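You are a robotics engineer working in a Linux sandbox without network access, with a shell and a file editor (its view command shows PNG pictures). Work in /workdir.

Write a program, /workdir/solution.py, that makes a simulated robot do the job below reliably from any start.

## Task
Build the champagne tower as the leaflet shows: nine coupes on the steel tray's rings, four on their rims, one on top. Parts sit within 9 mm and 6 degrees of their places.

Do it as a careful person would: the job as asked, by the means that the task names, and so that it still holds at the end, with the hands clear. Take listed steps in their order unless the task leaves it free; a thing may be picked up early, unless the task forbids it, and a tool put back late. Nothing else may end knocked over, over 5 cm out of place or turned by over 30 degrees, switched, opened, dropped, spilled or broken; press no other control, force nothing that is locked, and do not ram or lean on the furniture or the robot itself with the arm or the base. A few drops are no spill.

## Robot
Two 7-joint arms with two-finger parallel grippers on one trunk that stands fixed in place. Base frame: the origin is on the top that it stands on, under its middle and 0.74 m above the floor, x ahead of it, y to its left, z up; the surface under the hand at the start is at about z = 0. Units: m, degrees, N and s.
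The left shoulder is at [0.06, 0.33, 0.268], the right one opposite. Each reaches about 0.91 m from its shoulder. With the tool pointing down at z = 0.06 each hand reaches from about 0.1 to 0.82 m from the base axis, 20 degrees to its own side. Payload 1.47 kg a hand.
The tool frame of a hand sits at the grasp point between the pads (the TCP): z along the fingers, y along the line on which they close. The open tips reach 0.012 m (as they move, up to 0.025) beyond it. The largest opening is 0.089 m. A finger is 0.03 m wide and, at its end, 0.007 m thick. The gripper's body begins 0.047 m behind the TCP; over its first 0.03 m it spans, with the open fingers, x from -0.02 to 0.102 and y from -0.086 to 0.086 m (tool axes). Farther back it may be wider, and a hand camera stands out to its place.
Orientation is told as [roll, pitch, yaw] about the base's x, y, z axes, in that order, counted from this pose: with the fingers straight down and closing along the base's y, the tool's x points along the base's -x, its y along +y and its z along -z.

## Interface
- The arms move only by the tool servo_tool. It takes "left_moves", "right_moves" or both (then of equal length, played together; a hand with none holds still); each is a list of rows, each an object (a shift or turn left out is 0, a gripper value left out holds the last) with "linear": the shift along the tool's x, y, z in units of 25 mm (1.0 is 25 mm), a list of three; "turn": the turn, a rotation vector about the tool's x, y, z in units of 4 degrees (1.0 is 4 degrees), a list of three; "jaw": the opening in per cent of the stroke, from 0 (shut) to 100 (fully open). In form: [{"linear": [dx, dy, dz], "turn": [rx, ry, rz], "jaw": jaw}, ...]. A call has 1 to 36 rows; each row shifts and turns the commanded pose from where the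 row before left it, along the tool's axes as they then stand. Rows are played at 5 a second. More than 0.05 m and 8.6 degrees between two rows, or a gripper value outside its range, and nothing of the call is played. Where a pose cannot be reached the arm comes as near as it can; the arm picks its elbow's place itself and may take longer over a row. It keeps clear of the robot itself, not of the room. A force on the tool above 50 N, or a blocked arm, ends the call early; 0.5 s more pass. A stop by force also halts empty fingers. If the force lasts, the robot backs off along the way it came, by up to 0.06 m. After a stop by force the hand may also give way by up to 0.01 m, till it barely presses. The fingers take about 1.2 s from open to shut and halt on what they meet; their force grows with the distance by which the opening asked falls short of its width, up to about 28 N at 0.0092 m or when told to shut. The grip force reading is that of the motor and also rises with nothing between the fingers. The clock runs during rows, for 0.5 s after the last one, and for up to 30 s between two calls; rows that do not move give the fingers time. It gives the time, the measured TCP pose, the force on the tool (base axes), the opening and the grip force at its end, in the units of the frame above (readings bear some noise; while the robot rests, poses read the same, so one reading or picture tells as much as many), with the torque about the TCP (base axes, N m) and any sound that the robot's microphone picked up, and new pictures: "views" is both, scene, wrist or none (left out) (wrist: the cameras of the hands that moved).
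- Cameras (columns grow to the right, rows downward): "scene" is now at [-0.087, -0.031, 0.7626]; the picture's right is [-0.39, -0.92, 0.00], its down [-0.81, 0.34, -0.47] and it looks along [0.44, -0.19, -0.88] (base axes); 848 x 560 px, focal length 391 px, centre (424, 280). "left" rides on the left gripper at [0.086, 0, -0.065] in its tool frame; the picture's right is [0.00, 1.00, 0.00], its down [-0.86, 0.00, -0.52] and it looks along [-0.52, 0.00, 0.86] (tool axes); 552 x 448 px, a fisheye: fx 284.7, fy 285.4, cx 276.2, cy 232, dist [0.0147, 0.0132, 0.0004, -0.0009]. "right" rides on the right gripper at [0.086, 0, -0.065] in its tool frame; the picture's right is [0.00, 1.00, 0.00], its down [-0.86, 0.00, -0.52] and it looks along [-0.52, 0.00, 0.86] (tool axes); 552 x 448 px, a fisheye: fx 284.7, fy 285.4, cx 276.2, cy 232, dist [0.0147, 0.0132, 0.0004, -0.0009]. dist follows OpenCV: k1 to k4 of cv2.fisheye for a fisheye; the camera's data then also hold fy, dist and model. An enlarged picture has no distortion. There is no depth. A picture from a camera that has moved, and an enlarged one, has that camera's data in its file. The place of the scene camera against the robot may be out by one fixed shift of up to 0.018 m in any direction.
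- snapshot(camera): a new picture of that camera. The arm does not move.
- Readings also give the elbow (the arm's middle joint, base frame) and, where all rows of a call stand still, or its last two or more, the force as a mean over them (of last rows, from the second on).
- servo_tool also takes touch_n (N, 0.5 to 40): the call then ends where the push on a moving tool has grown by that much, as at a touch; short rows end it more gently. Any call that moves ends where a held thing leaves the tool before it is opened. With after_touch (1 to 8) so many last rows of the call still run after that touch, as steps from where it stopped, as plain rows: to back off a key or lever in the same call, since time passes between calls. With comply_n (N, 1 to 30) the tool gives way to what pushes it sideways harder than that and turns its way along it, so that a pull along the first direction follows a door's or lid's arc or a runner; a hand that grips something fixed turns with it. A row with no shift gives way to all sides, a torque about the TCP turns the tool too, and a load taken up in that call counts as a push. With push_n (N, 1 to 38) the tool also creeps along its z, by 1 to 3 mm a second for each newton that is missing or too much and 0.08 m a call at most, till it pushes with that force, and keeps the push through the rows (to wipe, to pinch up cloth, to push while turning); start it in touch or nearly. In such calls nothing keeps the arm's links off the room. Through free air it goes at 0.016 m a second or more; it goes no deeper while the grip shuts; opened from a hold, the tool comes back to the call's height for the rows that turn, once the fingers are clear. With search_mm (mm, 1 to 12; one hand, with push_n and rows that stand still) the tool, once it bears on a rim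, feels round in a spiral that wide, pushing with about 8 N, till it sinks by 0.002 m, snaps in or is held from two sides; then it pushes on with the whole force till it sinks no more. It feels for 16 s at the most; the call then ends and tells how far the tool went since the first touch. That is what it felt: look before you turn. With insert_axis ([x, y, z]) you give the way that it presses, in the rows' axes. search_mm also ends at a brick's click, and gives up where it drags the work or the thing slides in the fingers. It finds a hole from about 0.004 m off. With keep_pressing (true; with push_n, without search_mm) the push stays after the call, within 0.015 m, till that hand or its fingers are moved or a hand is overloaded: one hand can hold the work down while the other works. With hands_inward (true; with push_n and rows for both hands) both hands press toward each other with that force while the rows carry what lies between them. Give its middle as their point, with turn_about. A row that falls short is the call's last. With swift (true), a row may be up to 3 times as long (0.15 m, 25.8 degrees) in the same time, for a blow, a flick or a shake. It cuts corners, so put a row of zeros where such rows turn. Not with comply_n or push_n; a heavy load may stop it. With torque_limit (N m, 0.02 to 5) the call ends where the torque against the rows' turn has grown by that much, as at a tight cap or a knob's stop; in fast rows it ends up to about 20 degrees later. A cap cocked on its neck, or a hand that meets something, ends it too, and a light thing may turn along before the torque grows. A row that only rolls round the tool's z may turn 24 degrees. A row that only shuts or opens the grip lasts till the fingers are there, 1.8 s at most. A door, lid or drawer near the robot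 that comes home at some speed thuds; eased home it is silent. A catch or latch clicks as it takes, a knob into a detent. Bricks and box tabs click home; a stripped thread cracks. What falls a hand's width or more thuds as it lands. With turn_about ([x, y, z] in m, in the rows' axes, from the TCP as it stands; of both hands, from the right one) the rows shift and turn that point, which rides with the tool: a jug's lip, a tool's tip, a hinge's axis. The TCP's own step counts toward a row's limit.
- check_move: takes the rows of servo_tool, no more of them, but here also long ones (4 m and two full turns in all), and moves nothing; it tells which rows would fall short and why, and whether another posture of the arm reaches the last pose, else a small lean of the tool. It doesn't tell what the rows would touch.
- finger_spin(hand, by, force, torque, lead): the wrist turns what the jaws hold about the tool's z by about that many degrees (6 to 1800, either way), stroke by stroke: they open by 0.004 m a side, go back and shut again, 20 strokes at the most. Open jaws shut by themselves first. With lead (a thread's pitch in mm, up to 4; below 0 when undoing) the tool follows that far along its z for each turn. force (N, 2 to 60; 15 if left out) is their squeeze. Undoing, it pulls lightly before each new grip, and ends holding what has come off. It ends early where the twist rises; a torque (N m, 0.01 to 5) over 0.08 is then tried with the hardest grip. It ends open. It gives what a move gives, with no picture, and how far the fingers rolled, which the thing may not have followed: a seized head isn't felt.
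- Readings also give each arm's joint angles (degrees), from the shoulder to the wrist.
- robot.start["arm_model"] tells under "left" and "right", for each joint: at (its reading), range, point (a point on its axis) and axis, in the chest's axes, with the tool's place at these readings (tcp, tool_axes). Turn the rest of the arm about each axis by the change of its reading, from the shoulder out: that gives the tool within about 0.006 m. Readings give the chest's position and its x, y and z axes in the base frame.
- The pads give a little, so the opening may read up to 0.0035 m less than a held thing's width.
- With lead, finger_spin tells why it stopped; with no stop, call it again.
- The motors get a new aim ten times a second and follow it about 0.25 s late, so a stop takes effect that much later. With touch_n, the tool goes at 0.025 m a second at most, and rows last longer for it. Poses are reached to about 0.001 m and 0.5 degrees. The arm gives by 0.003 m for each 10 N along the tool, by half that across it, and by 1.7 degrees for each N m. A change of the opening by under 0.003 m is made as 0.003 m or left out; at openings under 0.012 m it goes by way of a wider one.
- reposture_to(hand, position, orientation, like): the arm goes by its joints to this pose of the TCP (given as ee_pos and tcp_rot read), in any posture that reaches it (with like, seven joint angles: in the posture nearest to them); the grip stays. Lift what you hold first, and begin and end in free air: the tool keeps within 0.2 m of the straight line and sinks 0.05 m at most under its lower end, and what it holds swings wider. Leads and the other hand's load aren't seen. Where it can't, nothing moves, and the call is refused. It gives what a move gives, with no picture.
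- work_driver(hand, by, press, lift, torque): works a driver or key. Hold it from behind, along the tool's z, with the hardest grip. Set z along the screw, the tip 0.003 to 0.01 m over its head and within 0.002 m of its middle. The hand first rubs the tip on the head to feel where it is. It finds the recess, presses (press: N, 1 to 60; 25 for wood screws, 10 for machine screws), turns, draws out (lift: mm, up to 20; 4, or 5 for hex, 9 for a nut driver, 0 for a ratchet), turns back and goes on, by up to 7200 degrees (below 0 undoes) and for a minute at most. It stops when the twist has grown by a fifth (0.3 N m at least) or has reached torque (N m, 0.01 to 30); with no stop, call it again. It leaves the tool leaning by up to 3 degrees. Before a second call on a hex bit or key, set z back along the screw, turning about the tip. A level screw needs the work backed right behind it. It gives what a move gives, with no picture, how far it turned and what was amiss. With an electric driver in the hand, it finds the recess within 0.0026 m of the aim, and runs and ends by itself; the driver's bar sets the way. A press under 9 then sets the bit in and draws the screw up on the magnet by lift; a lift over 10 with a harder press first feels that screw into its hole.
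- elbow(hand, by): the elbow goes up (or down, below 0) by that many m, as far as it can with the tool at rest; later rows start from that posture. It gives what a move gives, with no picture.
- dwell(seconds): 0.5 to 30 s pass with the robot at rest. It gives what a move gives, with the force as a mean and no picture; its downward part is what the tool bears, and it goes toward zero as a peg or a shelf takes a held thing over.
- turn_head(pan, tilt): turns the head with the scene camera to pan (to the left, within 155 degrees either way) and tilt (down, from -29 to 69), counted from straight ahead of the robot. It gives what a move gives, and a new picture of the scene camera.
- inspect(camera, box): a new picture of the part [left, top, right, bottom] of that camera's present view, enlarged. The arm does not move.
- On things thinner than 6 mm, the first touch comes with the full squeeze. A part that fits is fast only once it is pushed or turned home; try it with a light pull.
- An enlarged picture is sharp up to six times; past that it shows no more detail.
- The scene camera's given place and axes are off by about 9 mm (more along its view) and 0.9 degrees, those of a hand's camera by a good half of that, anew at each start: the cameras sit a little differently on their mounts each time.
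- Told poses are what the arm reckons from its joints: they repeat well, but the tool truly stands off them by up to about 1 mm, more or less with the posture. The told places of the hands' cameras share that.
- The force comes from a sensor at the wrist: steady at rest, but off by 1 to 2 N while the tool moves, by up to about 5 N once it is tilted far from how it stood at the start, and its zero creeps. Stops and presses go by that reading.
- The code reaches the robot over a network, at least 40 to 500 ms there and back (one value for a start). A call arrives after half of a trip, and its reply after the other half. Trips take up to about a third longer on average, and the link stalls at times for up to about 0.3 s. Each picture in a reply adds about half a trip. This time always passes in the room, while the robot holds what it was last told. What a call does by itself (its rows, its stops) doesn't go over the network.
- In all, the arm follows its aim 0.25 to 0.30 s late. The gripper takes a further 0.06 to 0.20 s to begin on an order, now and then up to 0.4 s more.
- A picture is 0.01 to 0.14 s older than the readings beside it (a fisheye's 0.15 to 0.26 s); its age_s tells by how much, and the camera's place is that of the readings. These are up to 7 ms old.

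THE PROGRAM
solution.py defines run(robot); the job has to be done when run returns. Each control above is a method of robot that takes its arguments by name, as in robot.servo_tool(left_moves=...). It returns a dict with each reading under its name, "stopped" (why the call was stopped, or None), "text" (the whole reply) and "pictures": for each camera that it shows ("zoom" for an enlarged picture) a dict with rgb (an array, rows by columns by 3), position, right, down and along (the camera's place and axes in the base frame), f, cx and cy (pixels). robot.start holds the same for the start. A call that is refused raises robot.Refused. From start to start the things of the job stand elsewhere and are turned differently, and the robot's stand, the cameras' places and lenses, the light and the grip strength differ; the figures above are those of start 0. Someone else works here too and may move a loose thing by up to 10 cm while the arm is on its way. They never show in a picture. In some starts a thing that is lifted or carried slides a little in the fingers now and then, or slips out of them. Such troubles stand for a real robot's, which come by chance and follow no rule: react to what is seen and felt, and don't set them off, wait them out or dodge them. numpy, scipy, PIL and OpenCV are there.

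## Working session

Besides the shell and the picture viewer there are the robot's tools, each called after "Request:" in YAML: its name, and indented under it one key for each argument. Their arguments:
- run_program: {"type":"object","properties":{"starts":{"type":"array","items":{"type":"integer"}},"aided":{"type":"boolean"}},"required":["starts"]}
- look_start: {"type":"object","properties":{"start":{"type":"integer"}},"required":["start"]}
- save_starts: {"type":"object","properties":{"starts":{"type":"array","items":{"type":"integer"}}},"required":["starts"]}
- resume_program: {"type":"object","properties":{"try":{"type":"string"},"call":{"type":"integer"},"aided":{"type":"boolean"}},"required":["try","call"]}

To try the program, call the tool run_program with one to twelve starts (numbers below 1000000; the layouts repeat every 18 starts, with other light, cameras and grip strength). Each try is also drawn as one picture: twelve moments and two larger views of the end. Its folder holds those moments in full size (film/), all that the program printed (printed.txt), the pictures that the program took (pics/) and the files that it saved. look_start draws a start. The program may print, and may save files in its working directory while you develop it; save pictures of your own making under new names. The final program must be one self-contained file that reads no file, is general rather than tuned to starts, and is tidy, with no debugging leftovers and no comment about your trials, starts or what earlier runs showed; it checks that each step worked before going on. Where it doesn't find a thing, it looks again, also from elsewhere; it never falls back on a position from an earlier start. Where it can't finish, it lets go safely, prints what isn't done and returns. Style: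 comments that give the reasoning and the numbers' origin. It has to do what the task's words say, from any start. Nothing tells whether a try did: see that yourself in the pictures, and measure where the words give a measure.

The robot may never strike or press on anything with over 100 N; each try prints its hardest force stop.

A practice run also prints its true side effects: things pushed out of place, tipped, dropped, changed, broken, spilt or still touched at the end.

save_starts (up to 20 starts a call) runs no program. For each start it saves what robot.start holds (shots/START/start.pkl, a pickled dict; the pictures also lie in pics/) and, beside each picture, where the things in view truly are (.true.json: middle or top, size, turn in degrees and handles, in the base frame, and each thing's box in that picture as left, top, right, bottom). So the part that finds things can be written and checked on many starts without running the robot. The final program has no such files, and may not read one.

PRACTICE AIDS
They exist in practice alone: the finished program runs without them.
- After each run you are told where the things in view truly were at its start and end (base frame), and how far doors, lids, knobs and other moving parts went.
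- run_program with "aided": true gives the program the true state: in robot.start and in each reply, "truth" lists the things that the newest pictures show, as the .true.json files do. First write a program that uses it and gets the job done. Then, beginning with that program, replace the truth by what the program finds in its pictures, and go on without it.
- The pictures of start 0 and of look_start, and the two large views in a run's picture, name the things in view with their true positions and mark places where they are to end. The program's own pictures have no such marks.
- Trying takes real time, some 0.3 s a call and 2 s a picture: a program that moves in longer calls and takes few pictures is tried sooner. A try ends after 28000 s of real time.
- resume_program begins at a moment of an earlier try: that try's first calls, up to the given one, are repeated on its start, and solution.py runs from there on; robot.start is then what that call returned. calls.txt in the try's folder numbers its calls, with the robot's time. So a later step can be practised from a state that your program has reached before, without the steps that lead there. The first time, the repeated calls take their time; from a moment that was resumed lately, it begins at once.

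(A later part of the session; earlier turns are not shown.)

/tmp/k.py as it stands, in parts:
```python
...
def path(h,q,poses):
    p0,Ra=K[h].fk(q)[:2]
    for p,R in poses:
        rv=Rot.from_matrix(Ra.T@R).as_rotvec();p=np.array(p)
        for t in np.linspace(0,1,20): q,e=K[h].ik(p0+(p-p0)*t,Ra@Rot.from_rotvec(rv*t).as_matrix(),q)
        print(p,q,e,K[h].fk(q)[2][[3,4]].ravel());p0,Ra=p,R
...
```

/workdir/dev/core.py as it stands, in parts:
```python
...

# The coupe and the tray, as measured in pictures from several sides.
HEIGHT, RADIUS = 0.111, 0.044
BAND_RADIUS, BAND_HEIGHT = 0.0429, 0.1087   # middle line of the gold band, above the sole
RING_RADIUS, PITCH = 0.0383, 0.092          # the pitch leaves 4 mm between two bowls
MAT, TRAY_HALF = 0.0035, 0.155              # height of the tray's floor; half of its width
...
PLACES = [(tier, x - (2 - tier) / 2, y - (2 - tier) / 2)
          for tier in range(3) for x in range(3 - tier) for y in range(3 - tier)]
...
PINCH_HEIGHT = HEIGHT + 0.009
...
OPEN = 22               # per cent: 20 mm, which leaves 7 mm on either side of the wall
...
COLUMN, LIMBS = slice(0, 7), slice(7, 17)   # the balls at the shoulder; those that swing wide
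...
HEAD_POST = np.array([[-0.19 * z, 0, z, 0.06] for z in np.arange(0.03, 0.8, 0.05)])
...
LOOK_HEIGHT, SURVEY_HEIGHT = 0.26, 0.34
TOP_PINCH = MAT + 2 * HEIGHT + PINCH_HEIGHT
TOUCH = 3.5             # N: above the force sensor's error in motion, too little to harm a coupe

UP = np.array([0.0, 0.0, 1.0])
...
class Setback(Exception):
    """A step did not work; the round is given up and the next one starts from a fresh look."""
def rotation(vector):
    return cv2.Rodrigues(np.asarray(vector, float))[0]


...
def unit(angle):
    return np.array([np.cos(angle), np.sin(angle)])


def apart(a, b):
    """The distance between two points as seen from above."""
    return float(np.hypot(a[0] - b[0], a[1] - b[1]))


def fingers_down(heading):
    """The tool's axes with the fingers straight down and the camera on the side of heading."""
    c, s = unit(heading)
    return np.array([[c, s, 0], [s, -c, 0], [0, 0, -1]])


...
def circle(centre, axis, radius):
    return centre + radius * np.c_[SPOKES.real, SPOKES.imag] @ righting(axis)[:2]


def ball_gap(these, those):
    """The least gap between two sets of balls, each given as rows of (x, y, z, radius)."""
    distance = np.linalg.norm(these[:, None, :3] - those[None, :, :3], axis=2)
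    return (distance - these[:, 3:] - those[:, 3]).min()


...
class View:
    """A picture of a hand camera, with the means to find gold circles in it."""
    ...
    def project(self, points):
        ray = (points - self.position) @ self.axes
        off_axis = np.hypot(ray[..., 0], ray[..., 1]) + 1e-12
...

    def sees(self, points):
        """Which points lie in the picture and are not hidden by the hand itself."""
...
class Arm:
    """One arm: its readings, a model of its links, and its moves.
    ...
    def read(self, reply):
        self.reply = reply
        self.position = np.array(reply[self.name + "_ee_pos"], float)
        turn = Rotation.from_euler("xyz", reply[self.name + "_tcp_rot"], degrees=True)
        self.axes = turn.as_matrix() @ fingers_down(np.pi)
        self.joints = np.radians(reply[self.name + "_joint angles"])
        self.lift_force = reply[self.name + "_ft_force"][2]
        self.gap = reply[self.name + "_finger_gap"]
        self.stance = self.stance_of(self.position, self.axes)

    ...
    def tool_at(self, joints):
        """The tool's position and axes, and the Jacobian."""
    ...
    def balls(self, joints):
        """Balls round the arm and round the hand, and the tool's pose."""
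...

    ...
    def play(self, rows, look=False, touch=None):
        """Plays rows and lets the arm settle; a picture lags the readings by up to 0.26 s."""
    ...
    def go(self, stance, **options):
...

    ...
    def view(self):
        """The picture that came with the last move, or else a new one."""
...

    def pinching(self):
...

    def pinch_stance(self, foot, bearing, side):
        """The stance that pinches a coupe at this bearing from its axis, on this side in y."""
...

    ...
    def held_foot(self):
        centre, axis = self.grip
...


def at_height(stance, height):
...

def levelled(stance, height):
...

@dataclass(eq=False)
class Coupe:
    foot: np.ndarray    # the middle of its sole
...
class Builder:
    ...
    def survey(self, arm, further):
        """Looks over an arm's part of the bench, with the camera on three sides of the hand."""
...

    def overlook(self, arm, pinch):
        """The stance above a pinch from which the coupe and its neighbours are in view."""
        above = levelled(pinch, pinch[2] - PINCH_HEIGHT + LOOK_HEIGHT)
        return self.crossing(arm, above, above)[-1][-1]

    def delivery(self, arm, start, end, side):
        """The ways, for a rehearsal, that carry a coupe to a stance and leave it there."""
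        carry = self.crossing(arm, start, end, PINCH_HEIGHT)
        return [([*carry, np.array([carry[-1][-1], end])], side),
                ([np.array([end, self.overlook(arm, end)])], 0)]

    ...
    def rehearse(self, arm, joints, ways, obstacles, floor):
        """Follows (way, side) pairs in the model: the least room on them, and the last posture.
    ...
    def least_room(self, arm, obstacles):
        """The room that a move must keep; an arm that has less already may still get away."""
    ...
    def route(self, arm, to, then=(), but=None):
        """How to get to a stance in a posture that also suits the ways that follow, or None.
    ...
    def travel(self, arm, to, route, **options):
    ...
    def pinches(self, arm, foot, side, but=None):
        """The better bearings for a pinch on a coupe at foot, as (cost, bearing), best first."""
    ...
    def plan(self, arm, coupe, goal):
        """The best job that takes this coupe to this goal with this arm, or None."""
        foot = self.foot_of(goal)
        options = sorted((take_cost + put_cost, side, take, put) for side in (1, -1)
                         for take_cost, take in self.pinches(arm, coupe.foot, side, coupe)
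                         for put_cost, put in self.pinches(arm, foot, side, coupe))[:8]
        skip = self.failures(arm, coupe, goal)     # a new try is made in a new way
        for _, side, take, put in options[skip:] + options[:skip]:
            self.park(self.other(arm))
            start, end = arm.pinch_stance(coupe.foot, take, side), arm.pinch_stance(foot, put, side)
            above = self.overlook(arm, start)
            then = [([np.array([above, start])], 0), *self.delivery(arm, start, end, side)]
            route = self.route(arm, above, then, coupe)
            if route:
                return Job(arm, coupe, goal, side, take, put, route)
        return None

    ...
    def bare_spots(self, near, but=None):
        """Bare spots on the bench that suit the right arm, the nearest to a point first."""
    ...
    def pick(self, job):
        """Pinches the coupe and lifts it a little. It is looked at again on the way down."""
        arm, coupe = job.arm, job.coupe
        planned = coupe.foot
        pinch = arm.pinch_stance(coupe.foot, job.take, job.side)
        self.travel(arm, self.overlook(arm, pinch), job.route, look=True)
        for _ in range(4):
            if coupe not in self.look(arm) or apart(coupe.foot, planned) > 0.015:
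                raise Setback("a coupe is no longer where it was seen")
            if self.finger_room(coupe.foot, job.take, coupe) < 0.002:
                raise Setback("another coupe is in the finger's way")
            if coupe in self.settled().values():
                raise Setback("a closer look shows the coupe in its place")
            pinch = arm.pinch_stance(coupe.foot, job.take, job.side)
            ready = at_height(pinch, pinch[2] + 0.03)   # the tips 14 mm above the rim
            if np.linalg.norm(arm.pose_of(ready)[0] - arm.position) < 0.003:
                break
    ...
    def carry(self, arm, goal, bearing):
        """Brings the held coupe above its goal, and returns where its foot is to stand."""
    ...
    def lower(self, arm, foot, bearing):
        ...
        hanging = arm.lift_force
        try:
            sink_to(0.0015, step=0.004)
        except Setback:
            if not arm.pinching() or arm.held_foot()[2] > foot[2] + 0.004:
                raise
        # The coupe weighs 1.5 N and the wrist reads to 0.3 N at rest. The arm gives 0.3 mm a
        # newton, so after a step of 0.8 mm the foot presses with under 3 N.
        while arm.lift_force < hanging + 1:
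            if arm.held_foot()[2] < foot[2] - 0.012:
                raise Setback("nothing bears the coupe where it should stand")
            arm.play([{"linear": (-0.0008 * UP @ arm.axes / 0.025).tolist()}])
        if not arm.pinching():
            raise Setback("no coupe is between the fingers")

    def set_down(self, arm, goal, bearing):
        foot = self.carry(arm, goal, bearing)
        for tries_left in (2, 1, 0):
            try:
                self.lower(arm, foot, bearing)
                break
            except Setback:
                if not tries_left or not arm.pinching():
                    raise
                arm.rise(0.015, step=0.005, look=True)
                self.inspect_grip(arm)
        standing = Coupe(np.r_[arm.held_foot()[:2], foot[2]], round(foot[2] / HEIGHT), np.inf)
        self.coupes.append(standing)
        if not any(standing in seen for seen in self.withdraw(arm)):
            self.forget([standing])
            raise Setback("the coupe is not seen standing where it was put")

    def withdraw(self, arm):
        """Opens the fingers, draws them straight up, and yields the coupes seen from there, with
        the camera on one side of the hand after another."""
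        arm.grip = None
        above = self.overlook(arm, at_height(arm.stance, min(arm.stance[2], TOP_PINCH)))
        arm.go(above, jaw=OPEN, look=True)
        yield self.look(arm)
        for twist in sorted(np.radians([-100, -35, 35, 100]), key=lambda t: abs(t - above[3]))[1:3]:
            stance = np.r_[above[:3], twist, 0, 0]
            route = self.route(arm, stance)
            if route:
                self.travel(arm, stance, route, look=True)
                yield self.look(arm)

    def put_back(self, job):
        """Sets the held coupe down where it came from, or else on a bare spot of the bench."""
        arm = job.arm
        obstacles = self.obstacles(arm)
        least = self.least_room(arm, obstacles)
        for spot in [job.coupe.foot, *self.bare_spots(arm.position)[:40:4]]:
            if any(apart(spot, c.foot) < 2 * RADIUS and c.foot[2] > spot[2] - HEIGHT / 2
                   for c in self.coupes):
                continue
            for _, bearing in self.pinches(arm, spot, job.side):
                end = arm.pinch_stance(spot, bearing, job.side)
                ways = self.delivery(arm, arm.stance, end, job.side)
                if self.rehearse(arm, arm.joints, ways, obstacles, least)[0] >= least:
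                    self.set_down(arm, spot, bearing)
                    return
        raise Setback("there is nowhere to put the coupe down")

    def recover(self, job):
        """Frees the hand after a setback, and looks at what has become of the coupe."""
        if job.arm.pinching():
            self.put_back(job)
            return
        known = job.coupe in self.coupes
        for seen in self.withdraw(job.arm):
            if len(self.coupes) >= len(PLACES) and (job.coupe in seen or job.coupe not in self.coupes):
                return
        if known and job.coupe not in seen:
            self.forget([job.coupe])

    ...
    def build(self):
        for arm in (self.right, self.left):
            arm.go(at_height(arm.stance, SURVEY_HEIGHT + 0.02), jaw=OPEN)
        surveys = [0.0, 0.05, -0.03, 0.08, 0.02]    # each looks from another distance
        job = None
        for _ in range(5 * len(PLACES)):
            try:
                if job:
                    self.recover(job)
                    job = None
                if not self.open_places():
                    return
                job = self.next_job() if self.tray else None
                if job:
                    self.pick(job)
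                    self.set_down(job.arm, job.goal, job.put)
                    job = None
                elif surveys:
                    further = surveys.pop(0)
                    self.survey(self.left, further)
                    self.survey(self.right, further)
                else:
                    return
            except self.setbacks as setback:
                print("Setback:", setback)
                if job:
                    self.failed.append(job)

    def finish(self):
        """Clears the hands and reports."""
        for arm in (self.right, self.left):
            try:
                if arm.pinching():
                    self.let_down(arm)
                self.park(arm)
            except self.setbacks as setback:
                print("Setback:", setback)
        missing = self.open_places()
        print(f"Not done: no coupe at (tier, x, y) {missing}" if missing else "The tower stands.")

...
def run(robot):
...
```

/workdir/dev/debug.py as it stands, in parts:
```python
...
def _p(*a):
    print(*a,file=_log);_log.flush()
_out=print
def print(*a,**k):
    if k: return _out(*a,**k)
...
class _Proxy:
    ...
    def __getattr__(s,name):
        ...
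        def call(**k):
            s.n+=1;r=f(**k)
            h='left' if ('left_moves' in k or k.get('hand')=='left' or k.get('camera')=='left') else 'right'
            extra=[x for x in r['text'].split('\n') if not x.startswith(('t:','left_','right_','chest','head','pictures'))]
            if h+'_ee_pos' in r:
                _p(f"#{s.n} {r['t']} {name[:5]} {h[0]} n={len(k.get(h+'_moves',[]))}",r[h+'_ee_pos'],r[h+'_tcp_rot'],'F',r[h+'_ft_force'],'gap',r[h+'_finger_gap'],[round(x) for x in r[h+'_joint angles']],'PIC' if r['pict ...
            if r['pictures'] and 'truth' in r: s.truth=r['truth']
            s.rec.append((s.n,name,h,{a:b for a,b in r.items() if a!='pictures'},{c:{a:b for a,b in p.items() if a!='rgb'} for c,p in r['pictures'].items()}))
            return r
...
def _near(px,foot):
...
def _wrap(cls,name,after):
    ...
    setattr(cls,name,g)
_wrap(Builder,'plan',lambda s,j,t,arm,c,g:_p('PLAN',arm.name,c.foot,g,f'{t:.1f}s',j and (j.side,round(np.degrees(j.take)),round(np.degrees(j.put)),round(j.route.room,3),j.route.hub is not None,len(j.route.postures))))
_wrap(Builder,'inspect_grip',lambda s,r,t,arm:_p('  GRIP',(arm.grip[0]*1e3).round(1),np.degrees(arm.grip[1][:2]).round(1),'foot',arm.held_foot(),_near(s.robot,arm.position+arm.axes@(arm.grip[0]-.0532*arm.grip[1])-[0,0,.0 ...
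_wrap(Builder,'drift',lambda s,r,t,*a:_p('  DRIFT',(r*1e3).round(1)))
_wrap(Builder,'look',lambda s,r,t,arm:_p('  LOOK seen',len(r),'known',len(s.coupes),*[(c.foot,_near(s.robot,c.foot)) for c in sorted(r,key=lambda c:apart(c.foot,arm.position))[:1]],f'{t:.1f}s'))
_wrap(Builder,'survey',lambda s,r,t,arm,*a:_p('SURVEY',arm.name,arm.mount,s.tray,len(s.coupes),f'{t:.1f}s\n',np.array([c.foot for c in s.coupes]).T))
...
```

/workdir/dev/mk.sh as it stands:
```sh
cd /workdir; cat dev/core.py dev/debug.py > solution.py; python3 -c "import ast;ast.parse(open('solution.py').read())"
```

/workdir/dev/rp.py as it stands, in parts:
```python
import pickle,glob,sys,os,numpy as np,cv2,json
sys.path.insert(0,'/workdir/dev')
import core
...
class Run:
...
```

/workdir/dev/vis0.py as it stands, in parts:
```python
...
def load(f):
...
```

```bash
cd /workdir && python3 - <<'E'
s=open('dev/core.py').read()
def rep(a,b):
    global s
    assert s.count(a)==1,(s.count(a),a)
    s=s.replace(a,b)
rep('''    def overlook(self, arm, pinch):
        """The stance above a pinch from which the coupe and its neighbours are in view."""
        above = levelled(pinch, pinch[2] - PINCH_HEIGHT + LOOK_HEIGHT)
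''','''    def overlook(self, arm, stance, sole):
        """The stance over this one that shows the coupes whose soles are at this height."""
        above = levelled(stance, max(stance[2], sole + LOOK_HEIGHT))
''')
rep("([np.array([end, self.overlook(arm, end)])], 0)]","([np.array([end, self.overlook(arm, end, end[2] - PINCH_HEIGHT)])], 0)]")
rep("above = self.overlook(arm, start)\n","above = self.overlook(arm, start, coupe.foot[2])\n")
rep("self.travel(arm, self.overlook(arm, pinch), job.route, look=True)","self.travel(arm, self.overlook(arm, pinch, coupe.foot[2]), job.route, look=True)")
rep('''        while arm.lift_force < hanging + 1:
            if arm.held_foot()[2] < foot[2] - 0.012:
                raise Setback("nothing bears the coupe where it should stand")
            arm.play([{"linear": (-0.0008 * UP @ arm.axes / 0.025).tolist()}])
        if not arm.pinching():
            raise Setback("no coupe is between the fingers")

    def set_down(self, arm, goal, bearing):
        foot = self.carry(arm, goal, bearing)
''','''        for _ in range(15):
            if arm.lift_force > hanging + 1:
                return
            arm.play([{"linear": (-0.0008 * UP @ arm.axes / 0.025).tolist()}])
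        raise Setback("nothing bears the coupe where it should stand")

    def set_down(self, arm, foot, bearing):
        """Stands the held coupe on foot, from above it, lets go and sees that it stays."""
''')
rep("for seen in self.withdraw(arm)):","for seen in self.withdraw(arm, foot[2])):")
rep('''    def withdraw(self, arm):''','''    def withdraw(self, arm, sole=0.0):''')
rep("above = self.overlook(arm, at_height(arm.stance, min(arm.stance[2], TOP_PINCH)))","above = self.overlook(arm, arm.stance, sole)")
rep("TOP_PINCH = MAT + 2 * HEIGHT + PINCH_HEIGHT\n","")
a=s.index("    def put_back(self, job):");b=s.index("    def recover(self, job):")
s=s[:a]+'''    def put_back(self, job):
        """Sets the held coupe down where it came from, or else on a bare spot of the bench."""
        arm, origin, tries = job.arm, job.coupe.foot, self.failed.count(job) - 1
        if not tries and apart(arm.held_foot(), origin) < 0.02:
            self.set_down(arm, origin, arm.stance[1] + arm.stance[3] + job.side * np.pi / 2)
            return
        obstacles = self.obstacles(arm)
        least = self.least_room(arm, obstacles)
        for spot in [origin, *self.bare_spots(arm.position)[::5]][tries:]:
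            if any(apart(spot, c.foot) < 2 * RADIUS and c.foot[2] > spot[2] - HEIGHT / 2
                   for c in self.coupes):
                continue
            for _, bearing in self.pinches(arm, spot, job.side):
                end = arm.pinch_stance(spot, bearing, job.side)
                ways = self.delivery(arm, arm.stance, end, job.side)
                if self.rehearse(arm, arm.joints, ways, obstacles, least)[0] >= least:
                    self.set_down(arm, self.carry(arm, spot, bearing), bearing)
                    return
        raise Setback("there is nowhere to put the coupe down")

'''+s[b:]
rep("self.set_down(job.arm, job.goal, job.put)","self.set_down(job.arm, self.carry(job.arm, job.goal, job.put), job.put)")
rep("@dataclass\nclass Job:","@dataclass(eq=False)\nclass Job:")
open('dev/core.py','w').write(s)

d=open('dev/debug.py').read()
d=d.replace("round(j.route.room,3),","").replace("'seen',len(r[1]),","")
d=d.replace("_wrap(Builder,'inspect_grip',lambda s,r,t,arm:_p('  GRIP',(arm.grip[0]*1e3).round(1),np.degrees(arm.grip[1][:2]).round(1),'foot',arm.held_foot(),_near(s.robot,","_wrap(Builder,'inspect_grip',lambda s,r,t,arm:_p('  GRIP',(arm.grip[0]*1e3).round(1),np.degrees(arm.grip[1][:2]).round(1),'foot',arm.held_foot(),_near(arm.robot,").replace("_near(s.robot,c.foot)","_near(arm.robot,c.foot)")
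d=d.replace("""_p(f"#{s.n} {r['t']} {name[:5]}""","""_p(f"#{s.n} {r['t']} w{_time.time()-_t0:.0f} {name[:5]}""").replace("_out=print\n","_out=print;_t0=_time.time()\n")
d=d.replace("if not x.startswith(('t:','left_','right_','chest','head','pictures'))","if not x.startswith(('t:','left_','right_','chest','head','pictures','left joints','right joints'))")
open('dev/debug.py','w').write(d)
E
cat > dev/mock.py <<'E'
"""Kinematic mock with drawn gold circles; tests logic and planning only."""
import sys,pickle,json,time,numpy as np,cv2
sys.path.insert(0,'/workdir/dev')
import core
from core import *
np.set_printoptions(precision=4,suppress=True,linewidth=200)
class Refused(Exception): pass
class Mock:
    Refused=Refused
    def __init__(s,layout,seed=0,move=0.,slide=0.,drop=0.,verbose=False):
        s.rng=np.random.default_rng(seed);s.move,s.slide,s.drop,s.verbose=move,slide,drop,verbose
        s.start=pickle.load(open(f'/workdir/shots/{layout}/start.pkl','rb'))
        T=json.load(open(f'/workdir/shots/{layout}/pics/000_scene.true.json'))
        T=T if isinstance(T,list) else T['things']
        s.feet=[np.r_[t['centre'][:2],0.] for t in T if 'coupe' in t['name']]
        s.tray=np.array([t['centre'][:2] for t in T if 'tray' in t['name']][0])
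        s.leaf=[t for t in T if 'leaflet' in t['name']][0]
        s.A={h:Arm(s,h) for h in ('left','right')};s.q={h:a.joints.copy() for h,a in s.A.items()}
        s.cmd={h:s.A[h].tool_at(s.q[h])[:2] for h in s.A};s.gap={h:.0887 for h in s.A}
        s.held={h:None for h in s.A};s.F={h:0. for h in s.A}
        s.mount={h:np.r_[s.rng.normal(0,.003,3),s.rng.normal(0,.005,3)] for h in s.A}
        s.t=0;s.n=0;s.pics=0;s.notes=[];s.low={};s.swings=0;s.moved=0
    def note(s,x):
        s.notes.append(f'#{s.n} {x}')
    def mn(s,k,v): 
        if v<s.low.get(k,(1,))[0]: s.low[k]=(round(float(v),4),s.n)
    def ik(s,h,pos,axes):
        a=s.A[h];q=s.q[h]
        for _ in range(3):
            at,R,J=a.tool_at(q);e=np.r_[pos-at,cv2.Rodrigues(axes@R.T)[0].ravel()]
            q=np.clip(q+J.T@np.linalg.solve(J@J.T+1e-5*np.eye(6),e),a.limits[:,0]+.03,a.limits[:,1]-.03)
        s.q[h]=q;return np.linalg.norm(a.tool_at(q)[0]-pos)
    def support(s,f,but):
        z=MAT if abs(f[:2]-s.tray).max()<.155 else 0.
        for i,o in enumerate(s.feet):
            if i!=but and apart(o,f)<.079 and o[2]+HEIGHT<f[2]+.02: z=max(z,o[2]+HEIGHT)
        return z
    def check(s,h):
        a=s.A[h];links,hand,p,R=a.balls(s.q[h]);hi=s.held[h][0] if s.held[h] else None
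        o=s.A['left' if h=='right' else 'right']
        s.mn('robot',ball_gap(np.vstack([links[LIMBS],hand]),np.vstack([HEAD_POST,*o.balls(s.q[o.name])[:2]])))
        s.mn('wall',(links[:,0]-links[:,3]).min()+.19);s.mn('column',ball_gap(hand,links[COLUMN]))
        yaw=np.radians(s.leaf['yaw']);c=np.array(s.leaf['centre'])
        L=np.array([[*(c[:2]+u*unit(yaw)+sg*.0965*(1-z/.265)*unit(yaw-np.pi/2)),z,0] for u in np.linspace(-.21,.21,9) for z in (.09,.18,.265) for sg in (1,-1)])
        s.mn('leaflet',ball_gap(np.vstack([links[LIMBS],hand,[[*(p+R[:,2]*.01),.02]]]),L))
        g=s.gap[h]/2
        tips=np.array([p+R@[x,sg*y,.025] for sg in(1,-1) for x in (-.015,0,.015) for y in (g,g+.007)])
        hit=False
        for i,f in enumerate(s.feet):
            if i==hi: continue
            m=np.vstack([links[LIMBS],hand]);w=np.linalg.norm(m[:,:2]-f[:2],axis=1)-RADIUS
            s.mn('hand-bowl',(np.hypot(np.maximum(w,0),np.maximum(m[:,2]-f[2]-HEIGHT,0))-m[:,3]).min())
            if tips[0,2]<f[2]+HEIGHT and s.gap[h]>.012:
                r=np.linalg.norm(tips[:,:2]-f[:2],axis=1);d=np.maximum(r-RADIUS,RADIUS-.003-r).min()
                s.mn('tip-rim',d);hit|=d<0 or (r[:6].min()<.043<r[:6].max()) or (r[6:].min()<.043<r[6:].max())
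            if hi is not None:
                hf=s.feet[hi];dz=hf[2]-f[2];d=apart(hf,f)
                if abs(dz)<.02: s.mn('bowl-bowl',d-.088);hit|=d<.086
                elif 0<dz<HEIGHT-.012: s.mn('foot-bowl',d-.079);hit|=d<.079
        return hit
    def trouble(s,h):
        p=s.cmd[h][0]
        if s.held[h]:
            i,rel=s.held[h]
            if s.rng.random()<s.slide: rel+=[s.rng.normal(0,.002),0,abs(s.rng.normal(0,.003))];s.note('slide')
            if s.feet[i][2]<.04 and abs(s.feet[i][:2]-s.tray).max()>.2 and s.rng.random()<s.drop:
                s.feet[i][2]=0;s.feet[i][:2]+=s.rng.normal(0,.003,2);s.held[h]=None;s.gap[h]=0.;s.note('drop');return True
        elif s.move and p[2]>.14 and s.t>70:
            for i,f in enumerate(s.feet):
                if f[2]==0 and apart(f,p)<.08 and s.rng.random()<s.move:
                    for _ in range(30):
                        n=f+np.r_[unit(s.rng.uniform(0,7))*s.rng.uniform(.02,.1),0]
                        if abs(n[:2]-s.tray).max()>.205 and .05<n[0]<.51 and min(apart(n,o) for j,o in enumerate(s.feet) if j!=i)>.095 and min(apart(n,a.shoulder) for a in s.A.values())>.125 and not(n[0]<.16 and n[1]<-.4) and apart(n,[0,0])>.11:
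                            s.feet[i]=n;s.moved+=1;break
    def servo_tool(s,left_moves=None,right_moves=None,touch_n=None,views=None):
        s.n+=1;h='left' if left_moves else 'right';rows=left_moves or right_moves;stopped=None;a=s.A[h]
        assert len(rows)<=36
        for row in rows:
            lin=np.array(row.get('linear',[0,0,0]))*.025;tr=np.radians(np.array(row.get('turn',[0,0,0]))*4)
            if np.linalg.norm(lin)>.05 or np.linalg.norm(tr)>np.radians(8.6): s.note('REFUSED');raise Refused('row too long')
        for row in rows:
            lin=np.array(row.get('linear',[0,0,0]))*.025;tr=np.radians(np.array(row.get('turn',[0,0,0]))*4)
            s.t+=max(.2,np.linalg.norm(lin)/.025 if touch_n else 0)
            p,R=s.cmd[h]
            if 'jaw' in row:
                s.t+=.4;s.gap[h]=row['jaw']*.00089
                if row['jaw']==0:
                    for i,f in enumerate(s.feet):
                        rel=(f-p)@R
                        if abs(abs(rel[1])-.0405)<.009 and abs(rel[0])<.015 and .1<rel[2]<.134:
                            s.mn('-grasp',-np.hypot(abs(rel[1])-.0405,rel[0]))
                            rel[1]=np.sign(rel[1])*.0405;s.held[h]=(i,rel);s.gap[h]=.0063
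                elif s.held[h]:
                    i=s.held[h][0];z=s.support(s.feet[i],i)
                    if s.feet[i][2]-z>.002: s.note(f'released {s.feet[i][2]-z:.4f} up')
                    s.feet[i][2]=z;s.held[h]=None
            if not lin.any() and not tr.any(): continue
            s.cmd[h]=p+R@lin,R@rotation(tr)
            if s.ik(h,*s.cmd[h])>.004: s.note('short');s.cmd[h]=a.tool_at(s.q[h])[:2];break
            p,R=s.cmd[h];s.F[h]=0
            if s.held[h]:
                i,rel=s.held[h];s.feet[i]=p+R@rel;pen=s.support(s.feet[i],i)-s.feet[i][2]
                s.F[h]=-1.5+max(0,pen)*3000
                if pen>0 and s.F[h]+1.5>(touch_n or 50): stopped='touch';break
            if s.check(h) and lin@R[2]<=0:
                s.note('HIT guarded' if touch_n else 'HIT UNGUARDED');stopped='touch';break
            if s.trouble(h): stopped='left the hand';break
        s.t+=.8
        return s.reply(stopped,h if views else None)
    def reposture_to(s,hand,position,orientation,like):
        s.n+=1;s.t+=1.4;s.swings+=1;s.q[hand]=np.radians(like);s.ik(hand,*s.cmd[hand]);s.check(hand);return s.reply(None,None)
    def snapshot(s,camera): s.n+=1;return s.reply(None,camera)
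    def picture(s,h):
        s.pics+=1;a=s.A[h];links,hand,p,R=a.balls(s.q[h])
        pic=dict(s.start['pictures'][h]);pic.update(position=p+R@[.086,0,-.065],right=R[:,1],down=R@[-.857,0,-.515],along=R@[-.515,0,.857],rgb=np.full((448,552,3),90,np.uint8))
        v=View(pic,(p,R),s.mount[h]);im=np.full((448*2,552*2,3),90,np.uint8)
        C=[(np.r_[s.tray+PITCH*np.array([x,y]),MAT],RING_RADIUS,.002) for t,x,y in PLACES if t==0]+[(f+BAND_HEIGHT*UP,BAND_RADIUS,.004) for f in s.feet]
        occ=np.vstack([links[:14],HEAD_POST*[1,1,1,.5]])
        for c,r,w in C:
            X=circle(c,UP,r);u=v.project(X)*2+.5;ok=v.sees(X)
            d=X-v.position;n=np.linalg.norm(d,axis=1);d/=n[:,None];o=occ[:,:3]-v.position
            tt=np.clip(d@o.T,0,n[:,None]);ok&=(np.linalg.norm(o-tt[...,None]*d[:,None],axis=2)>occ[:,3]).all(1)
            for k in range(72):
                if ok[k] or ok[k-1]: cv2.line(im,tuple((u[k-1]*16).round().astype(int)),tuple((u[k]*16).round().astype(int)),(190,150,50),max(2,int(w*570/n[k])),cv2.LINE_AA,4)
        pic['rgb']=cv2.resize(im,(552,448),interpolation=cv2.INTER_AREA);return pic
    def reply(s,stopped,cam):
        r={'stopped':stopped,'t':s.t,'text':'','pictures':{cam:s.picture(cam)} if cam else {}}
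        for h,a in s.A.items():
            p,R,_=a.tool_at(s.q[h])
            r.update({h+'_ee_pos':p.round(4),h+'_tcp_rot':Rotation.from_matrix(R@fingers_down(np.pi).T).as_euler('xyz',degrees=True).round(2),h+'_joint angles':np.degrees(s.q[h]).round(1),h+'_ft_force':[0,0,s.F[h]+s.rng.normal(0,.2)],h+'_finger_gap':s.gap[h]})
        return r
def one(args):
    layout,seed,kw=args
    m=Mock(layout,seed,**kw);out=[];core.print=lambda *a:out.append(f'#{m.n} '+' '.join(map(str,a)))
    t=time.process_time();jobs=[];worst=[0]
    P=Builder.next_job
    def nj(b):
        t1=time.process_time();j=P(b);worst[0]=max(worst[0],time.process_time()-t1)
        jobs.append('-' if j is None else j.arm.name[0]+('b' if isinstance(j.goal,np.ndarray) else str(j.goal[0])))
        if m.verbose and j: out.append(f'#{m.n} JOB {j.arm.name} {j.coupe.foot} {j.goal} {j.side} {np.degrees([j.take,j.put])} {len(j.route.postures)}')
        return j
    Builder.next_job=nj
    try: run(m)
    finally: Builder.next_job=P
    err=max(min(np.linalg.norm(f-np.r_[m.tray+PITCH*np.array([x,y]),MAT+t_*HEIGHT]) for f in m.feet) for t_,x,y in PLACES)
    return f"L{layout} s{seed} {'OK ' if err<.007 else 'FAIL'} err {err*1e3:.1f} t {m.t:.0f} calls {m.n} pics {m.pics} sw {m.swings} moved {m.moved} cpu {time.process_time()-t:.0f} plan {worst[0]:.1f} {' '.join(jobs)}\n   "+' '.join(f'{k}:{v[0]*1e3:.0f}' for k,v in m.low.items())+''.join('\n   '+x[:150] for x in ([n for n in m.notes if 'slide' not in n]+[o for o in out if 'tower stands' not in o and not(m.move and 'no longer' in o)])[:(200 if m.verbose else 8)])
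if __name__=='__main__':
    import multiprocessing as mp
    cv2.setNumThreads(1)
    kw=eval(sys.argv[3]) if len(sys.argv)>3 else {}
    with mp.Pool(2) as p:
        for r in p.imap(one,[(l,sd,kw) for sd in eval(sys.argv[2]) for l in eval(sys.argv[1])]): print(r,flush=True)
E
export OMP_NUM_THREADS=1 OPENBLAS_NUM_THREADS=1; time python3 dev/mock.py "range(18)" "[0]"
```

```text
L0 s0 OK  err 0.5 t 610 calls 182 pics 93 sw 10 moved 0 cpu 61 plan 7.9 l0 l0 r0 l0 r0 r0 r0 r0 r0 r1 r1 r1 r1 r2
   robot:29 wall:27 column:98 leaflet:38 hand-bowl:49 tip-rim:6 -grasp:-0 bowl-bowl:4 foot-bowl:13
L1 s0 OK  err 0.4 t 602 calls 176 pics 94 sw 7 moved 0 cpu 63 plan 8.0 l0 l0 r0 l0 r0 r0 r0 r0 r0 r1 r1 r1 r1 r2
   robot:6 wall:8 column:59 leaflet:27 hand-bowl:49 tip-rim:6 -grasp:-0 bowl-bowl:4 foot-bowl:13
L2 s0 OK  err 0.5 t 602 calls 176 pics 95 sw 7 moved 0 cpu 52 plan 0.6 l0 l0 l0 r0 r0 r0 r0 r0 r0 r1 r1 r1 r1 r2
   robot:42 wall:17 column:102 leaflet:36 hand-bowl:49 tip-rim:6 -grasp:-0 bowl-bowl:4 foot-bowl:13
L3 s0 OK  err 0.4 t 591 calls 179 pics 92 sw 14 moved 0 cpu 48 plan 0.5 l0 l0 l0 r0 r0 r0 r0 r0 r0 r1 r1 r1 r1 r2
   robot:32 wall:29 column:95 leaflet:33 hand-bowl:49 tip-rim:6 -grasp:-0 bowl-bowl:4 foot-bowl:13
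L4 s0 OK  err 0.4 t 602 calls 179 pics 93 sw 11 moved 0 cpu 50 plan 0.9 l0 l0 r0 r0 r0 r0 r0 r0 r0 r1 r1 r1 r1 r2
   robot:28 wall:29 column:93 leaflet:76 hand-bowl:49 tip-rim:6 -grasp:-0 bowl-bowl:4 foot-bowl:13
L5 s0 OK  err 0.4 t 587 calls 172 pics 93 sw 6 moved 0 cpu 50 plan 0.5 l0 l0 r0 r0 r0 r0 r0 r0 r0 r1 r1 r1 r1 r2
   robot:30 wall:25 column:95 leaflet:31 hand-bowl:49 tip-rim:6 -grasp:-0 bowl-bowl:4 foot-bowl:13
L6 s0 OK  err 0.8 t 658 calls 191 pics 104 sw 10 moved 0 cpu 57 plan 2.4 l0 r0 r0 r0 r0 r0 r0 r0 r0 r1 r1 r1 r1 - r2
   robot:33 wall:30 column:96 leaflet:35 hand-bowl:49 tip-rim:6 -grasp:-0 bowl-bowl:3 foot-bowl:12
L7 s0 OK  err 0.4 t 591 calls 178 pics 95 sw 11 moved 0 cpu 46 plan 0.4 l0 l0 r0 r0 r0 r0 r0 r0 r0 r1 r1 r1 r1 r1 r2
   robot:22 wall:30 column:92 leaflet:34 hand-bowl:49 tip-rim:6 -grasp:-0 bowl-bowl:4 foot-bowl:13
   #145 short
   #145 Setback: the right hand fell short of its aim
L8 s0 OK  err 1.0 t 609 calls 186 pics 92 sw 16 moved 0 cpu 48 plan 1.3 l0 r0 r0 r0 r0 r0 r0 r0 r0 r1 r1 r1 r1 r2
   robot:48 wall:13 column:108 leaflet:21 hand-bowl:49 tip-rim:6 -grasp:-0 bowl-bowl:3 foot-bowl:12
L9 s0 OK  err 0.5 t 608 calls 184 pics 94 sw 14 moved 0 cpu 50 plan 1.4 l0 l0 r0 r0 r0 r0 r0 r0 r0 r1 r1 r1 r1 r2
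   robot:38 wall:14 column:108 leaflet:34 hand-bowl:49 tip-rim:6 -grasp:-0 bowl-bowl:4 foot-bowl:13
L10 s0 OK  err 0.4 t 587 calls 173 pics 93 sw 6 moved 0 cpu 49 plan 1.3 l0 l0 l0 r0 r0 r0 r0 r0 r0 r1 r1 r1 r1 r2
   robot:27 wall:23 column:109 leaflet:38 hand-bowl:49 tip-rim:6 -grasp:-0 bowl-bowl:4 foot-bowl:13
L11 s0 OK  err 0.4 t 616 calls 181 pics 93 sw 10 moved 0 cpu 57 plan 7.5 l0 r0 l0 r0 r0 r0 r0 r0 r0 r1 r1 r1 r1 r2
   robot:29 wall:24 column:96 leaflet:35 hand-bowl:49 tip-rim:6 -grasp:-0 bowl-bowl:4 foot-bowl:13
L12 s0 OK  err 0.5 t 598 calls 181 pics 92 sw 9 moved 0 cpu 50 plan 2.1 l0 l0 r0 r0 r0 r0 r0 r0 r0 r1 r1 r1 r1 r2
   robot:24 wall:28 column:93 leaflet:43 hand-bowl:49 tip-rim:6 -grasp:-0 bowl-bowl:4 foot-bowl:13
L13 s0 OK  err 1.0 t 658 calls 196 pics 105 sw 5 moved 0 cpu 64 plan 8.1 l0 l0 r0 l0 r0 r0 r0 r0 r0 r0 r0 r1 r1 r1 r1 r2
   robot:22 wall:25 column:94 leaflet:34 hand-bowl:49 tip-rim:6 -grasp:-0 bowl-bowl:3 foot-bowl:12
   #95 short
   #106 short
   #95 Setback: the right hand fell short of its aim
   #106 Setback: the right hand fell short of its aim
L14 s0 OK  err 4.3 t 601 calls 177 pics 94 sw 10 moved 0 cpu 51 plan 2.7 l0 r0 r0 r0 r0 r0 r0 r0 r0 r1 r1 r1 r1 r2
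   robot:14 wall:13 column:108 leaflet:32 hand-bowl:49 tip-rim:3 -grasp:-0 bowl-bowl:3 foot-bowl:12
L15 s0 OK  err 0.6 t 595 calls 177 pics 93 sw 10 moved 0 cpu 48 plan 0.4 l0 l0 r0 r0 r0 r0 r0 r0 r0 r1 r1 r1 r1 r2
   robot:20 wall:31 column:106 leaflet:32 hand-bowl:49 tip-rim:6 -grasp:-0 bowl-bowl:4 foot-bowl:12
L16 s0 OK  err 0.4 t 614 calls 184 pics 92 sw 10 moved 0 cpu 60 plan 11.8 l0 r0 l0 r0 r0 r0 r0 r0 r0 r1 r1 r1 r1 r2
   robot:20 wall:29 column:96 leaflet:25 hand-bowl:49 tip-rim:6 -grasp:-0 bowl-bowl:4 foot-bowl:13
   #184 short
   #184 Setback: the right hand fell short of its aim
L17 s0 OK  err 0.4 t 601 calls 178 pics 92 sw 7 moved 0 cpu 55 plan 7.5 l0 l0 r0 l0 r0 r0 r0 r0 r0 r1 r1 r1 r1 r2
   robot:29 wall:18 column:101 leaflet:50 hand-bowl:49 tip-rim:6 -grasp:-0 bowl-bowl:4 foot-bowl:13
real	8m15.209s
user	15m49.149s
sys	0m10.671s
```

```bash
cd /workdir && sed -i "s/s.note('short');/s.note(f'short {np.degrees(s.q[h]).round()} {s.cmd[h][0]}');/" dev/mock.py && export OMP_NUM_THREADS=1 OPENBLAS_NUM_THREADS=1; python3 dev/mock.py "[7,13,16,14]" "[0]" "dict(verbose=True)" | grep -vE "JOB (left)" | cut -c1-130; python3 -c "
import pickle;d=pickle.load(open('shots/0/start.pkl','rb'));print(d['arm_model']['right']['range'],d['arm_model']['left']['range'])"
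```

```text
L7 s0 OK  err 0.4 t 591 calls 178 pics 95 sw 11 moved 0 cpu 50 plan 0.4 l0 l0 r0 r0 r0 r0 r0 r0 r0 r1 r1 r1 r1 r1 r2
   robot:22 wall:30 column:92 leaflet:34 hand-bowl:49 tip-rim:6 -grasp:-0 bowl-bowl:4 foot-bowl:13
   #145 short [ -4.  12.  77. 106. -12.  72. -37.] [0.2476 0.1245 0.2748]
   #36 JOB right [ 0.4531 -0.5324  0.    ] (0, -1.0, -1.0) -1 [240. 300.] 4
   #49 JOB right [ 0.1499 -0.0674  0.    ] (0, -1.0, 0.0) -1 [ 30. 330.] 11
   #64 JOB right [ 0.1966 -0.533   0.    ] (0, 0.0, -1.0) -1 [270. 315.] 10
   #79 JOB right [ 0.3339 -0.0546  0.    ] (0, 0.0, 0.0) -1 [315. 330.] 0
   #90 JOB right [ 0.3216 -0.5458  0.    ] (0, 1.0, -1.0) -1 [225. 255.] 0
   #100 JOB right [ 0.4532 -0.0478  0.    ] (0, 1.0, 0.0) 1 [135. 105.] 0
   #111 JOB right [ 0.3202 -0.6934  0.    ] (0, 1.0, 1.0) 1 [ 45. 120.] 0
   #122 JOB right [ 0.4504 -0.693   0.    ] (1, -0.5, -0.5) 1 [75. 30.] 1
   #134 JOB right [0.3677 0.0966 0.    ] (1, -0.5, 0.5) -1 [315. 345.] 0
   #144 JOB right [0.2259 0.1972 0.    ] (1, 0.5, -0.5) 1 [210.  75.] 0
   #145 Setback: the right hand fell short of its aim
   #146 JOB right [0.2259 0.1971 0.    ] (1, 0.5, 0.5) 1 [210. 105.] 0
   #157 JOB right [ 0.3492 -0.8258  0.    ] (1, 0.5, -0.5) -1 [150. 285.] 0
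   #167 JOB right [ 0.2026 -0.8472  0.    ] (2, 0.0, 0.0) 1 [45. 45.] 0
L13 s0 OK  err 1.0 t 658 calls 196 pics 105 sw 5 moved 0 cpu 66 plan 8.0 l0 l0 r0 l0 r0 r0 r0 r0 r0 r0 r0 r1 r1 r1 r1 r2
   robot:22 wall:25 column:94 leaflet:34 hand-bowl:49 tip-rim:6 -grasp:-0 bowl-bowl:3 foot-bowl:12
   #95 short [ 53. -16. -82. 125. -19.  57.  12.] [ 0.4378 -0.5698  0.1981]
   #106 short [ 53. -14. -83. 126. -16.  56.  10.] [ 0.4375 -0.5696  0.1981]
   #38 JOB right [ 0.3148 -0.0787  0.    ] (0, -1.0, -1.0) 1 [135.  15.] 1
   #64 JOB right [ 0.217  -0.5323  0.    ] (0, 0.0, -1.0) -1 [270. 315.] 0
   #74 JOB right [ 0.3355 -0.5317  0.    ] (0, -1.0, 0.0) -1 [225. 330.] 12
   #89 JOB right [ 0.4588 -0.5348  0.    ] (0, 0.0, 0.0) -1 [240. 330.] 0
   #95 Setback: the right hand fell short of its aim
   #101 JOB right [ 0.4579 -0.5346  0.    ] (0, 1.0, -1.0) -1 [240. 255.] 0
   #106 Setback: the right hand fell short of its aim
   #111 JOB right [ 0.463  -0.0478  0.    ] (0, 0.0, 0.0) -1 [300. 330.] 0
   #121 JOB right [ 0.4577 -0.5344  0.    ] (0, 1.0, 0.0) -1 [240. 270.] 0
   #132 JOB right [ 0.323   0.0434 -0.    ] (0, 1.0, -1.0) -1 [315. 255.] 0
   #142 JOB right [ 0.3818 -0.6701  0.    ] (1, -0.5, -0.5) 1 [45. 30.] 0
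   #151 JOB right [0.4583 0.0703 0.    ] (1, -0.5, 0.5) -1 [255. 345.] 0
   #162 JOB right [ 0.2517 -0.6925 -0.    ] (1, 0.5, -0.5) 1 [30. 75.] 0
   #173 JOB right [ 0.4293 -0.8384  0.    ] (1, 0.5, 0.5) 1 [ 90. 105.] 0
   #184 JOB right [ 0.236  -0.8443  0.    ] (2, 0.0, 0.0) 1 [60. 45.] 0
L16 s0 OK  err 0.4 t 614 calls 184 pics 92 sw 10 moved 0 cpu 62 plan 11.9 l0 r0 l0 r0 r0 r0 r0 r0 r0 r1 r1 r1 r1 r2
   robot:20 wall:29 column:96 leaflet:25 hand-bowl:49 tip-rim:6 -grasp:-0 bowl-bowl:4 foot-bowl:13
   #184 short [-111.    7.  104.   79.   -7.  102.  -40.] [ 0.4918 -0.4394  0.4576]
   #26 JOB right [ 0.2109 -0.5159  0.    ] (0, -1.0, -1.0) -1 [270. 300.] 3
   #53 JOB right [ 0.4931 -0.5294  0.    ] (0, -1.0, 0.0) -1 [240. 330.] 9
   #67 JOB right [ 0.454  -0.0678  0.    ] (0, 0.0, -1.0) -1 [300. 315.] 0
   #78 JOB right [ 0.3351 -0.5322  0.    ] (0, 0.0, 0.0) -1 [225. 330.] 6
   #92 JOB right [ 0.3252 -0.0485  0.    ] (0, 1.0, -1.0) -1 [315. 255.] 0
   #102 JOB right [0.4543 0.0572 0.    ] (0, 1.0, 0.0) 1 [180. 105.] 0
   #113 JOB right [ 0.3462 -0.6582  0.    ] (0, 1.0, 1.0) 1 [ 45. 120.] 0
   #124 JOB right [ 0.2049 -0.6672  0.    ] (1, -0.5, -0.5) 1 [30. 30.] 6
   #137 JOB right [0.3196 0.087  0.    ] (1, -0.5, 0.5) 1 [150.  60.] 1
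   #149 JOB right [0.1972 0.0872 0.    ] (1, 0.5, -0.5) 1 [165.  75.] 0
   #160 JOB right [ 0.4996 -0.6943  0.    ] (1, 0.5, 0.5) 1 [105. 105.] 1
   #172 JOB right [ 0.3301 -0.8301  0.    ] (2, 0.0, 0.0) -1 [150. 330.] 0
   #184 Setback: the right hand fell short of its aim
L14 s0 OK  err 4.3 t 601 calls 177 pics 94 sw 10 moved 0 cpu 53 plan 2.8 l0 r0 r0 r0 r0 r0 r0 r0 r0 r1 r1 r1 r1 r2
   robot:14 wall:13 column:108 leaflet:32 hand-bowl:49 tip-rim:3 -grasp:-0 bowl-bowl:3 foot-bowl:12
   #26 JOB right [ 0.1097 -0.0939  0.    ] (0, -1.0, -1.0) 1 [165.  15.] 11
   #42 JOB right [ 0.3351 -0.0678  0.    ] (0, -1.0, 0.0) -1 [315. 330.] 5
   #55 JOB right [ 0.3352 -0.5325  0.    ] (0, 0.0, -1.0) -1 [225. 315.] 5
   #68 JOB right [ 0.2    -0.5333  0.    ] (0, 0.0, 0.0) 1 [345.  45.] 5
   #81 JOB right [ 0.4592 -0.0619 -0.    ] (0, 0.0, 1.0) 1 [135.  75.] 0
   #93 JOB right [ 0.4608 -0.5821  0.    ] (0, 1.0, -1.0) 1 [60. 90.] 0
   #103 JOB right [0.4529 0.0503 0.    ] (0, 1.0, 0.0) -1 [270. 330.] 0
   #113 JOB right [ 0.2171 -0.6503  0.    ] (0, 1.0, 1.0) 1 [ 45. 105.] 0
   #123 JOB right [ 0.3353 -0.6499  0.    ] (1, -0.5, -0.5) 1 [45. 30.] 0
   #133 JOB right [ 0.3347  0.051  -0.    ] (1, -0.5, 0.5) -1 [315. 345.] 0
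   #143 JOB right [0.2071 0.0566 0.    ] (1, 0.5, -0.5) 1 [165.  75.] 0
   #154 JOB right [ 0.4676 -0.7084  0.    ] (1, 0.5, 0.5) 1 [105. 105.] 0
   #167 JOB right [ 0.227  -0.7868  0.    ] (2, 0.0, 0.0) -1 [195. 330.] 0
[[-175.0, 175.0], [-116.0, 118.0], [-175.0, 175.0], [-3.0, 181.0], [-175.0, 175.0], [-95.0, 178.0], [-175.0, 175.0]] [[-175.0, 175.0], [-116.0, 118.0], [-175.0, 175.0], [-3.0, 181.0], [-175.0, 175.0], [-95.0, 178.0], [-175.0, 175.0]]
```

```bash
cd /workdir && cat > /tmp/d.py <<'E'
import sys;sys.path.insert(0,'/workdir/dev')
from mock import *
from rp import Run
m=Mock(0);a=m.A['right']
sv=lambda a,q:np.linalg.svd(a.tool_at(q)[2],compute_uv=False)[-1]
for q in ([-4,12,77,106,-12,72,-37],[53,-16,-82,125,-19,57,12],[-111,7,104,79,-7,102,-40]): print(q,sv(a,np.radians(q)))
R=Run(8);S=sorted((round(sv(m.A[h],np.radians(r[h+'_joint angles'])),3),n,name[:3],r[h+'_joint angles']) for n,(name,h,r,p) in R.calls.items())
for x in S[:12]: print(x)
print(np.percentile([x[0] for x in S],[10,50,90]))
def f(l):
    m=Mock(l,l);b=Builder(m)
    for arm in (b.right,b.left): arm.go(at_height(arm.stance,.36),jaw=OPEN)
    b.survey(b.left,0);b.survey(b.right,0)
    miss=[f for f in m.feet if min(apart(f,c.foot) for c in b.coupes)>.01]
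    return l,[((x.mount-m.mount[x.name])*1e3).round(1) for x in (b.left,b.right)],len(b.coupes),miss,m.pics
import multiprocessing as mp
with mp.Pool(2) as p:
    for r in p.imap(f,range(18)): print(*r)
E
export OMP_NUM_THREADS=1 OPENBLAS_NUM_THREADS=1; python3 /tmp/d.py
```

```text
[-4, 12, 77, 106, -12, 72, -37] 0.06058790315772135
[53, -16, -82, 125, -19, 57, 12] 0.05894644297768395
[-111, 7, 104, 79, -7, 102, -40] 0.03264686716486794
(np.float64(0.035), 125, 'ser', [54.4, -9.5, -85.2, 131.2, -12.0, 50.4, 6.7])
(np.float64(0.036), 128, 'ser', [65.5, -9.7, -96.5, 132.5, -13.7, 47.2, 8.4])
(np.float64(0.044), 290, 'rep', [-61.8, 9.3, 73.5, 69.4, -9.2, 107.8, -51.2])
(np.float64(0.046), 209, 'ser', [-17.7, 10.7, 82.8, 109.5, -11.6, 69.4, 9.2])
(np.float64(0.049), 126, 'ser', [70.8, -12.1, -102.0, 133.1, -17.0, 45.7, 10.7])
(np.float64(0.049), 127, 'ser', [70.7, -12.1, -101.9, 133.1, -16.9, 45.7, 10.6])
(np.float64(0.055), 175, 'ser', [11.7, 2.8, -66.7, 134.9, 4.2, 44.3, -13.0])
(np.float64(0.055), 176, 'ser', [11.7, 2.9, -66.7, 134.8, 4.2, 44.4, -12.9])
(np.float64(0.056), 177, 'ser', [12.0, -0.4, -66.8, 134.2, -0.2, 46.2, -9.6])
(np.float64(0.056), 289, 'ser', [-65.7, 23.8, 95.8, 68.2, -25.6, 112.1, -39.8])
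(np.float64(0.065), 174, 'ser', [11.3, -5.7, -65.4, 133.3, -7.0, 49.2, -4.3])
(np.float64(0.075), 222, 'ser', [-79.4, 14.9, 113.9, 97.8, -13.9, 88.3, 66.0])
[0.111 0.155 0.187]
0 [array([-0.1,  0. , -0.3, -0.2,  0.4,  0. ]), array([-0.1,  0. , -0.3, -0.1,  0.2,  0.1])] 14 [] 10
1 [array([ 0.1,  0.1, -0.2,  0.1, -0.3, -0.2]), array([ 0.1, -0.1, -0.4, -0.4, -0.2, -0.1])] 14 [] 10
2 [array([ 0.6,  0. , -0.2, -0.1, -1.4, -0.6]), array([ 0.2, -0.1, -0.4, -0.3, -0.5, -0.2])] 14 [] 10
3 [array([-0.2,  0.2, -0.3,  0.3,  0.5,  0.2]), array([ 0. , -0.2, -0.6, -0.8, -0.2,  0. ])] 14 [] 10
4 [array([-0.4,  0.2, -0.3,  0.3,  1. ,  0.2]), array([ 0.4, -0. , -0.4, -0.3, -0.8, -0.4])] 14 [] 10
5 [array([ 0.3, -0.1, -0.3, -0.4, -0.8, -0.2]), array([-0.2, -0.2, -0.5, -0.9,  0.3,  0.3])] 14 [] 10
6 [array([ 0.4,  0.1, -0.3, -0. , -1. , -0.5]), array([-0.2, -0.1, -0.4, -0.4,  0.4,  0.1])] 14 [] 10
7 [array([-0.4,  0.2, -0.2,  0.4,  1. ,  0.3]), array([ 0.2, -0.2, -0.4, -0.6, -0.4, -0.2])] 14 [] 10
8 [array([-0.8,  0.2, -0.2,  0.5,  1.9,  0.4]), array([ 0.2, -0. , -0.4, -0.3, -0.4, -0.2])] 14 [] 10
9 [array([ 0.2, -0. , -0.3, -0.2, -0.5, -0.1]), array([-0.3,  0. , -0.3, -0.1,  0.7,  0.2])] 14 [] 10
10 [array([-0.1,  0.1, -0.4, -0. ,  0.3,  0.1]), array([-0.3, -0. , -0.4, -0.2,  0.6,  0.3])] 14 [] 10
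11 [array([-0.2,  0.1, -0.3,  0.2,  0.4,  0.2]), array([ 0.4,  0.1, -0.2,  0.2, -0.9, -0.5])] 14 [] 10
12 [array([ 0.3, -0.2, -0.4, -0.9, -0.6, -0.2]), array([ 0.1, -0.2, -0.5, -0.6, -0.3, -0.2])] 14 [] 10
13 [array([ 0.3, -0.1, -0.4, -0.5, -0.8, -0.3]), array([ 0.1, -0.1, -0.5, -0.6, -0.2, -0.1])] 14 [] 10
14 [array([-0. ,  0.3, -0. ,  0.8,  0.2, -0.1]), array([ 0.4, -0.1, -0.3, -0.4, -0.9, -0.3])] 14 [] 10
15 [array([ 0.2,  0.1, -0.3,  0.1, -0.5, -0.2]), array([ 0.1, -0.2, -0.5, -0.9, -0.3, -0.2])] 14 [] 10
16 [array([ 0.4, -0.1, -0.4, -0.7, -0.9, -0.4]), array([-0.1, -0. , -0.3, -0.3,  0.3,  0.1])] 14 [] 10
17 [array([-0.6,  0.2, -0.2,  0.3,  1.5,  0.4]), array([-0.4, -0.1, -0.4, -0.3,  1. ,  0.5])] 14 [] 10
```

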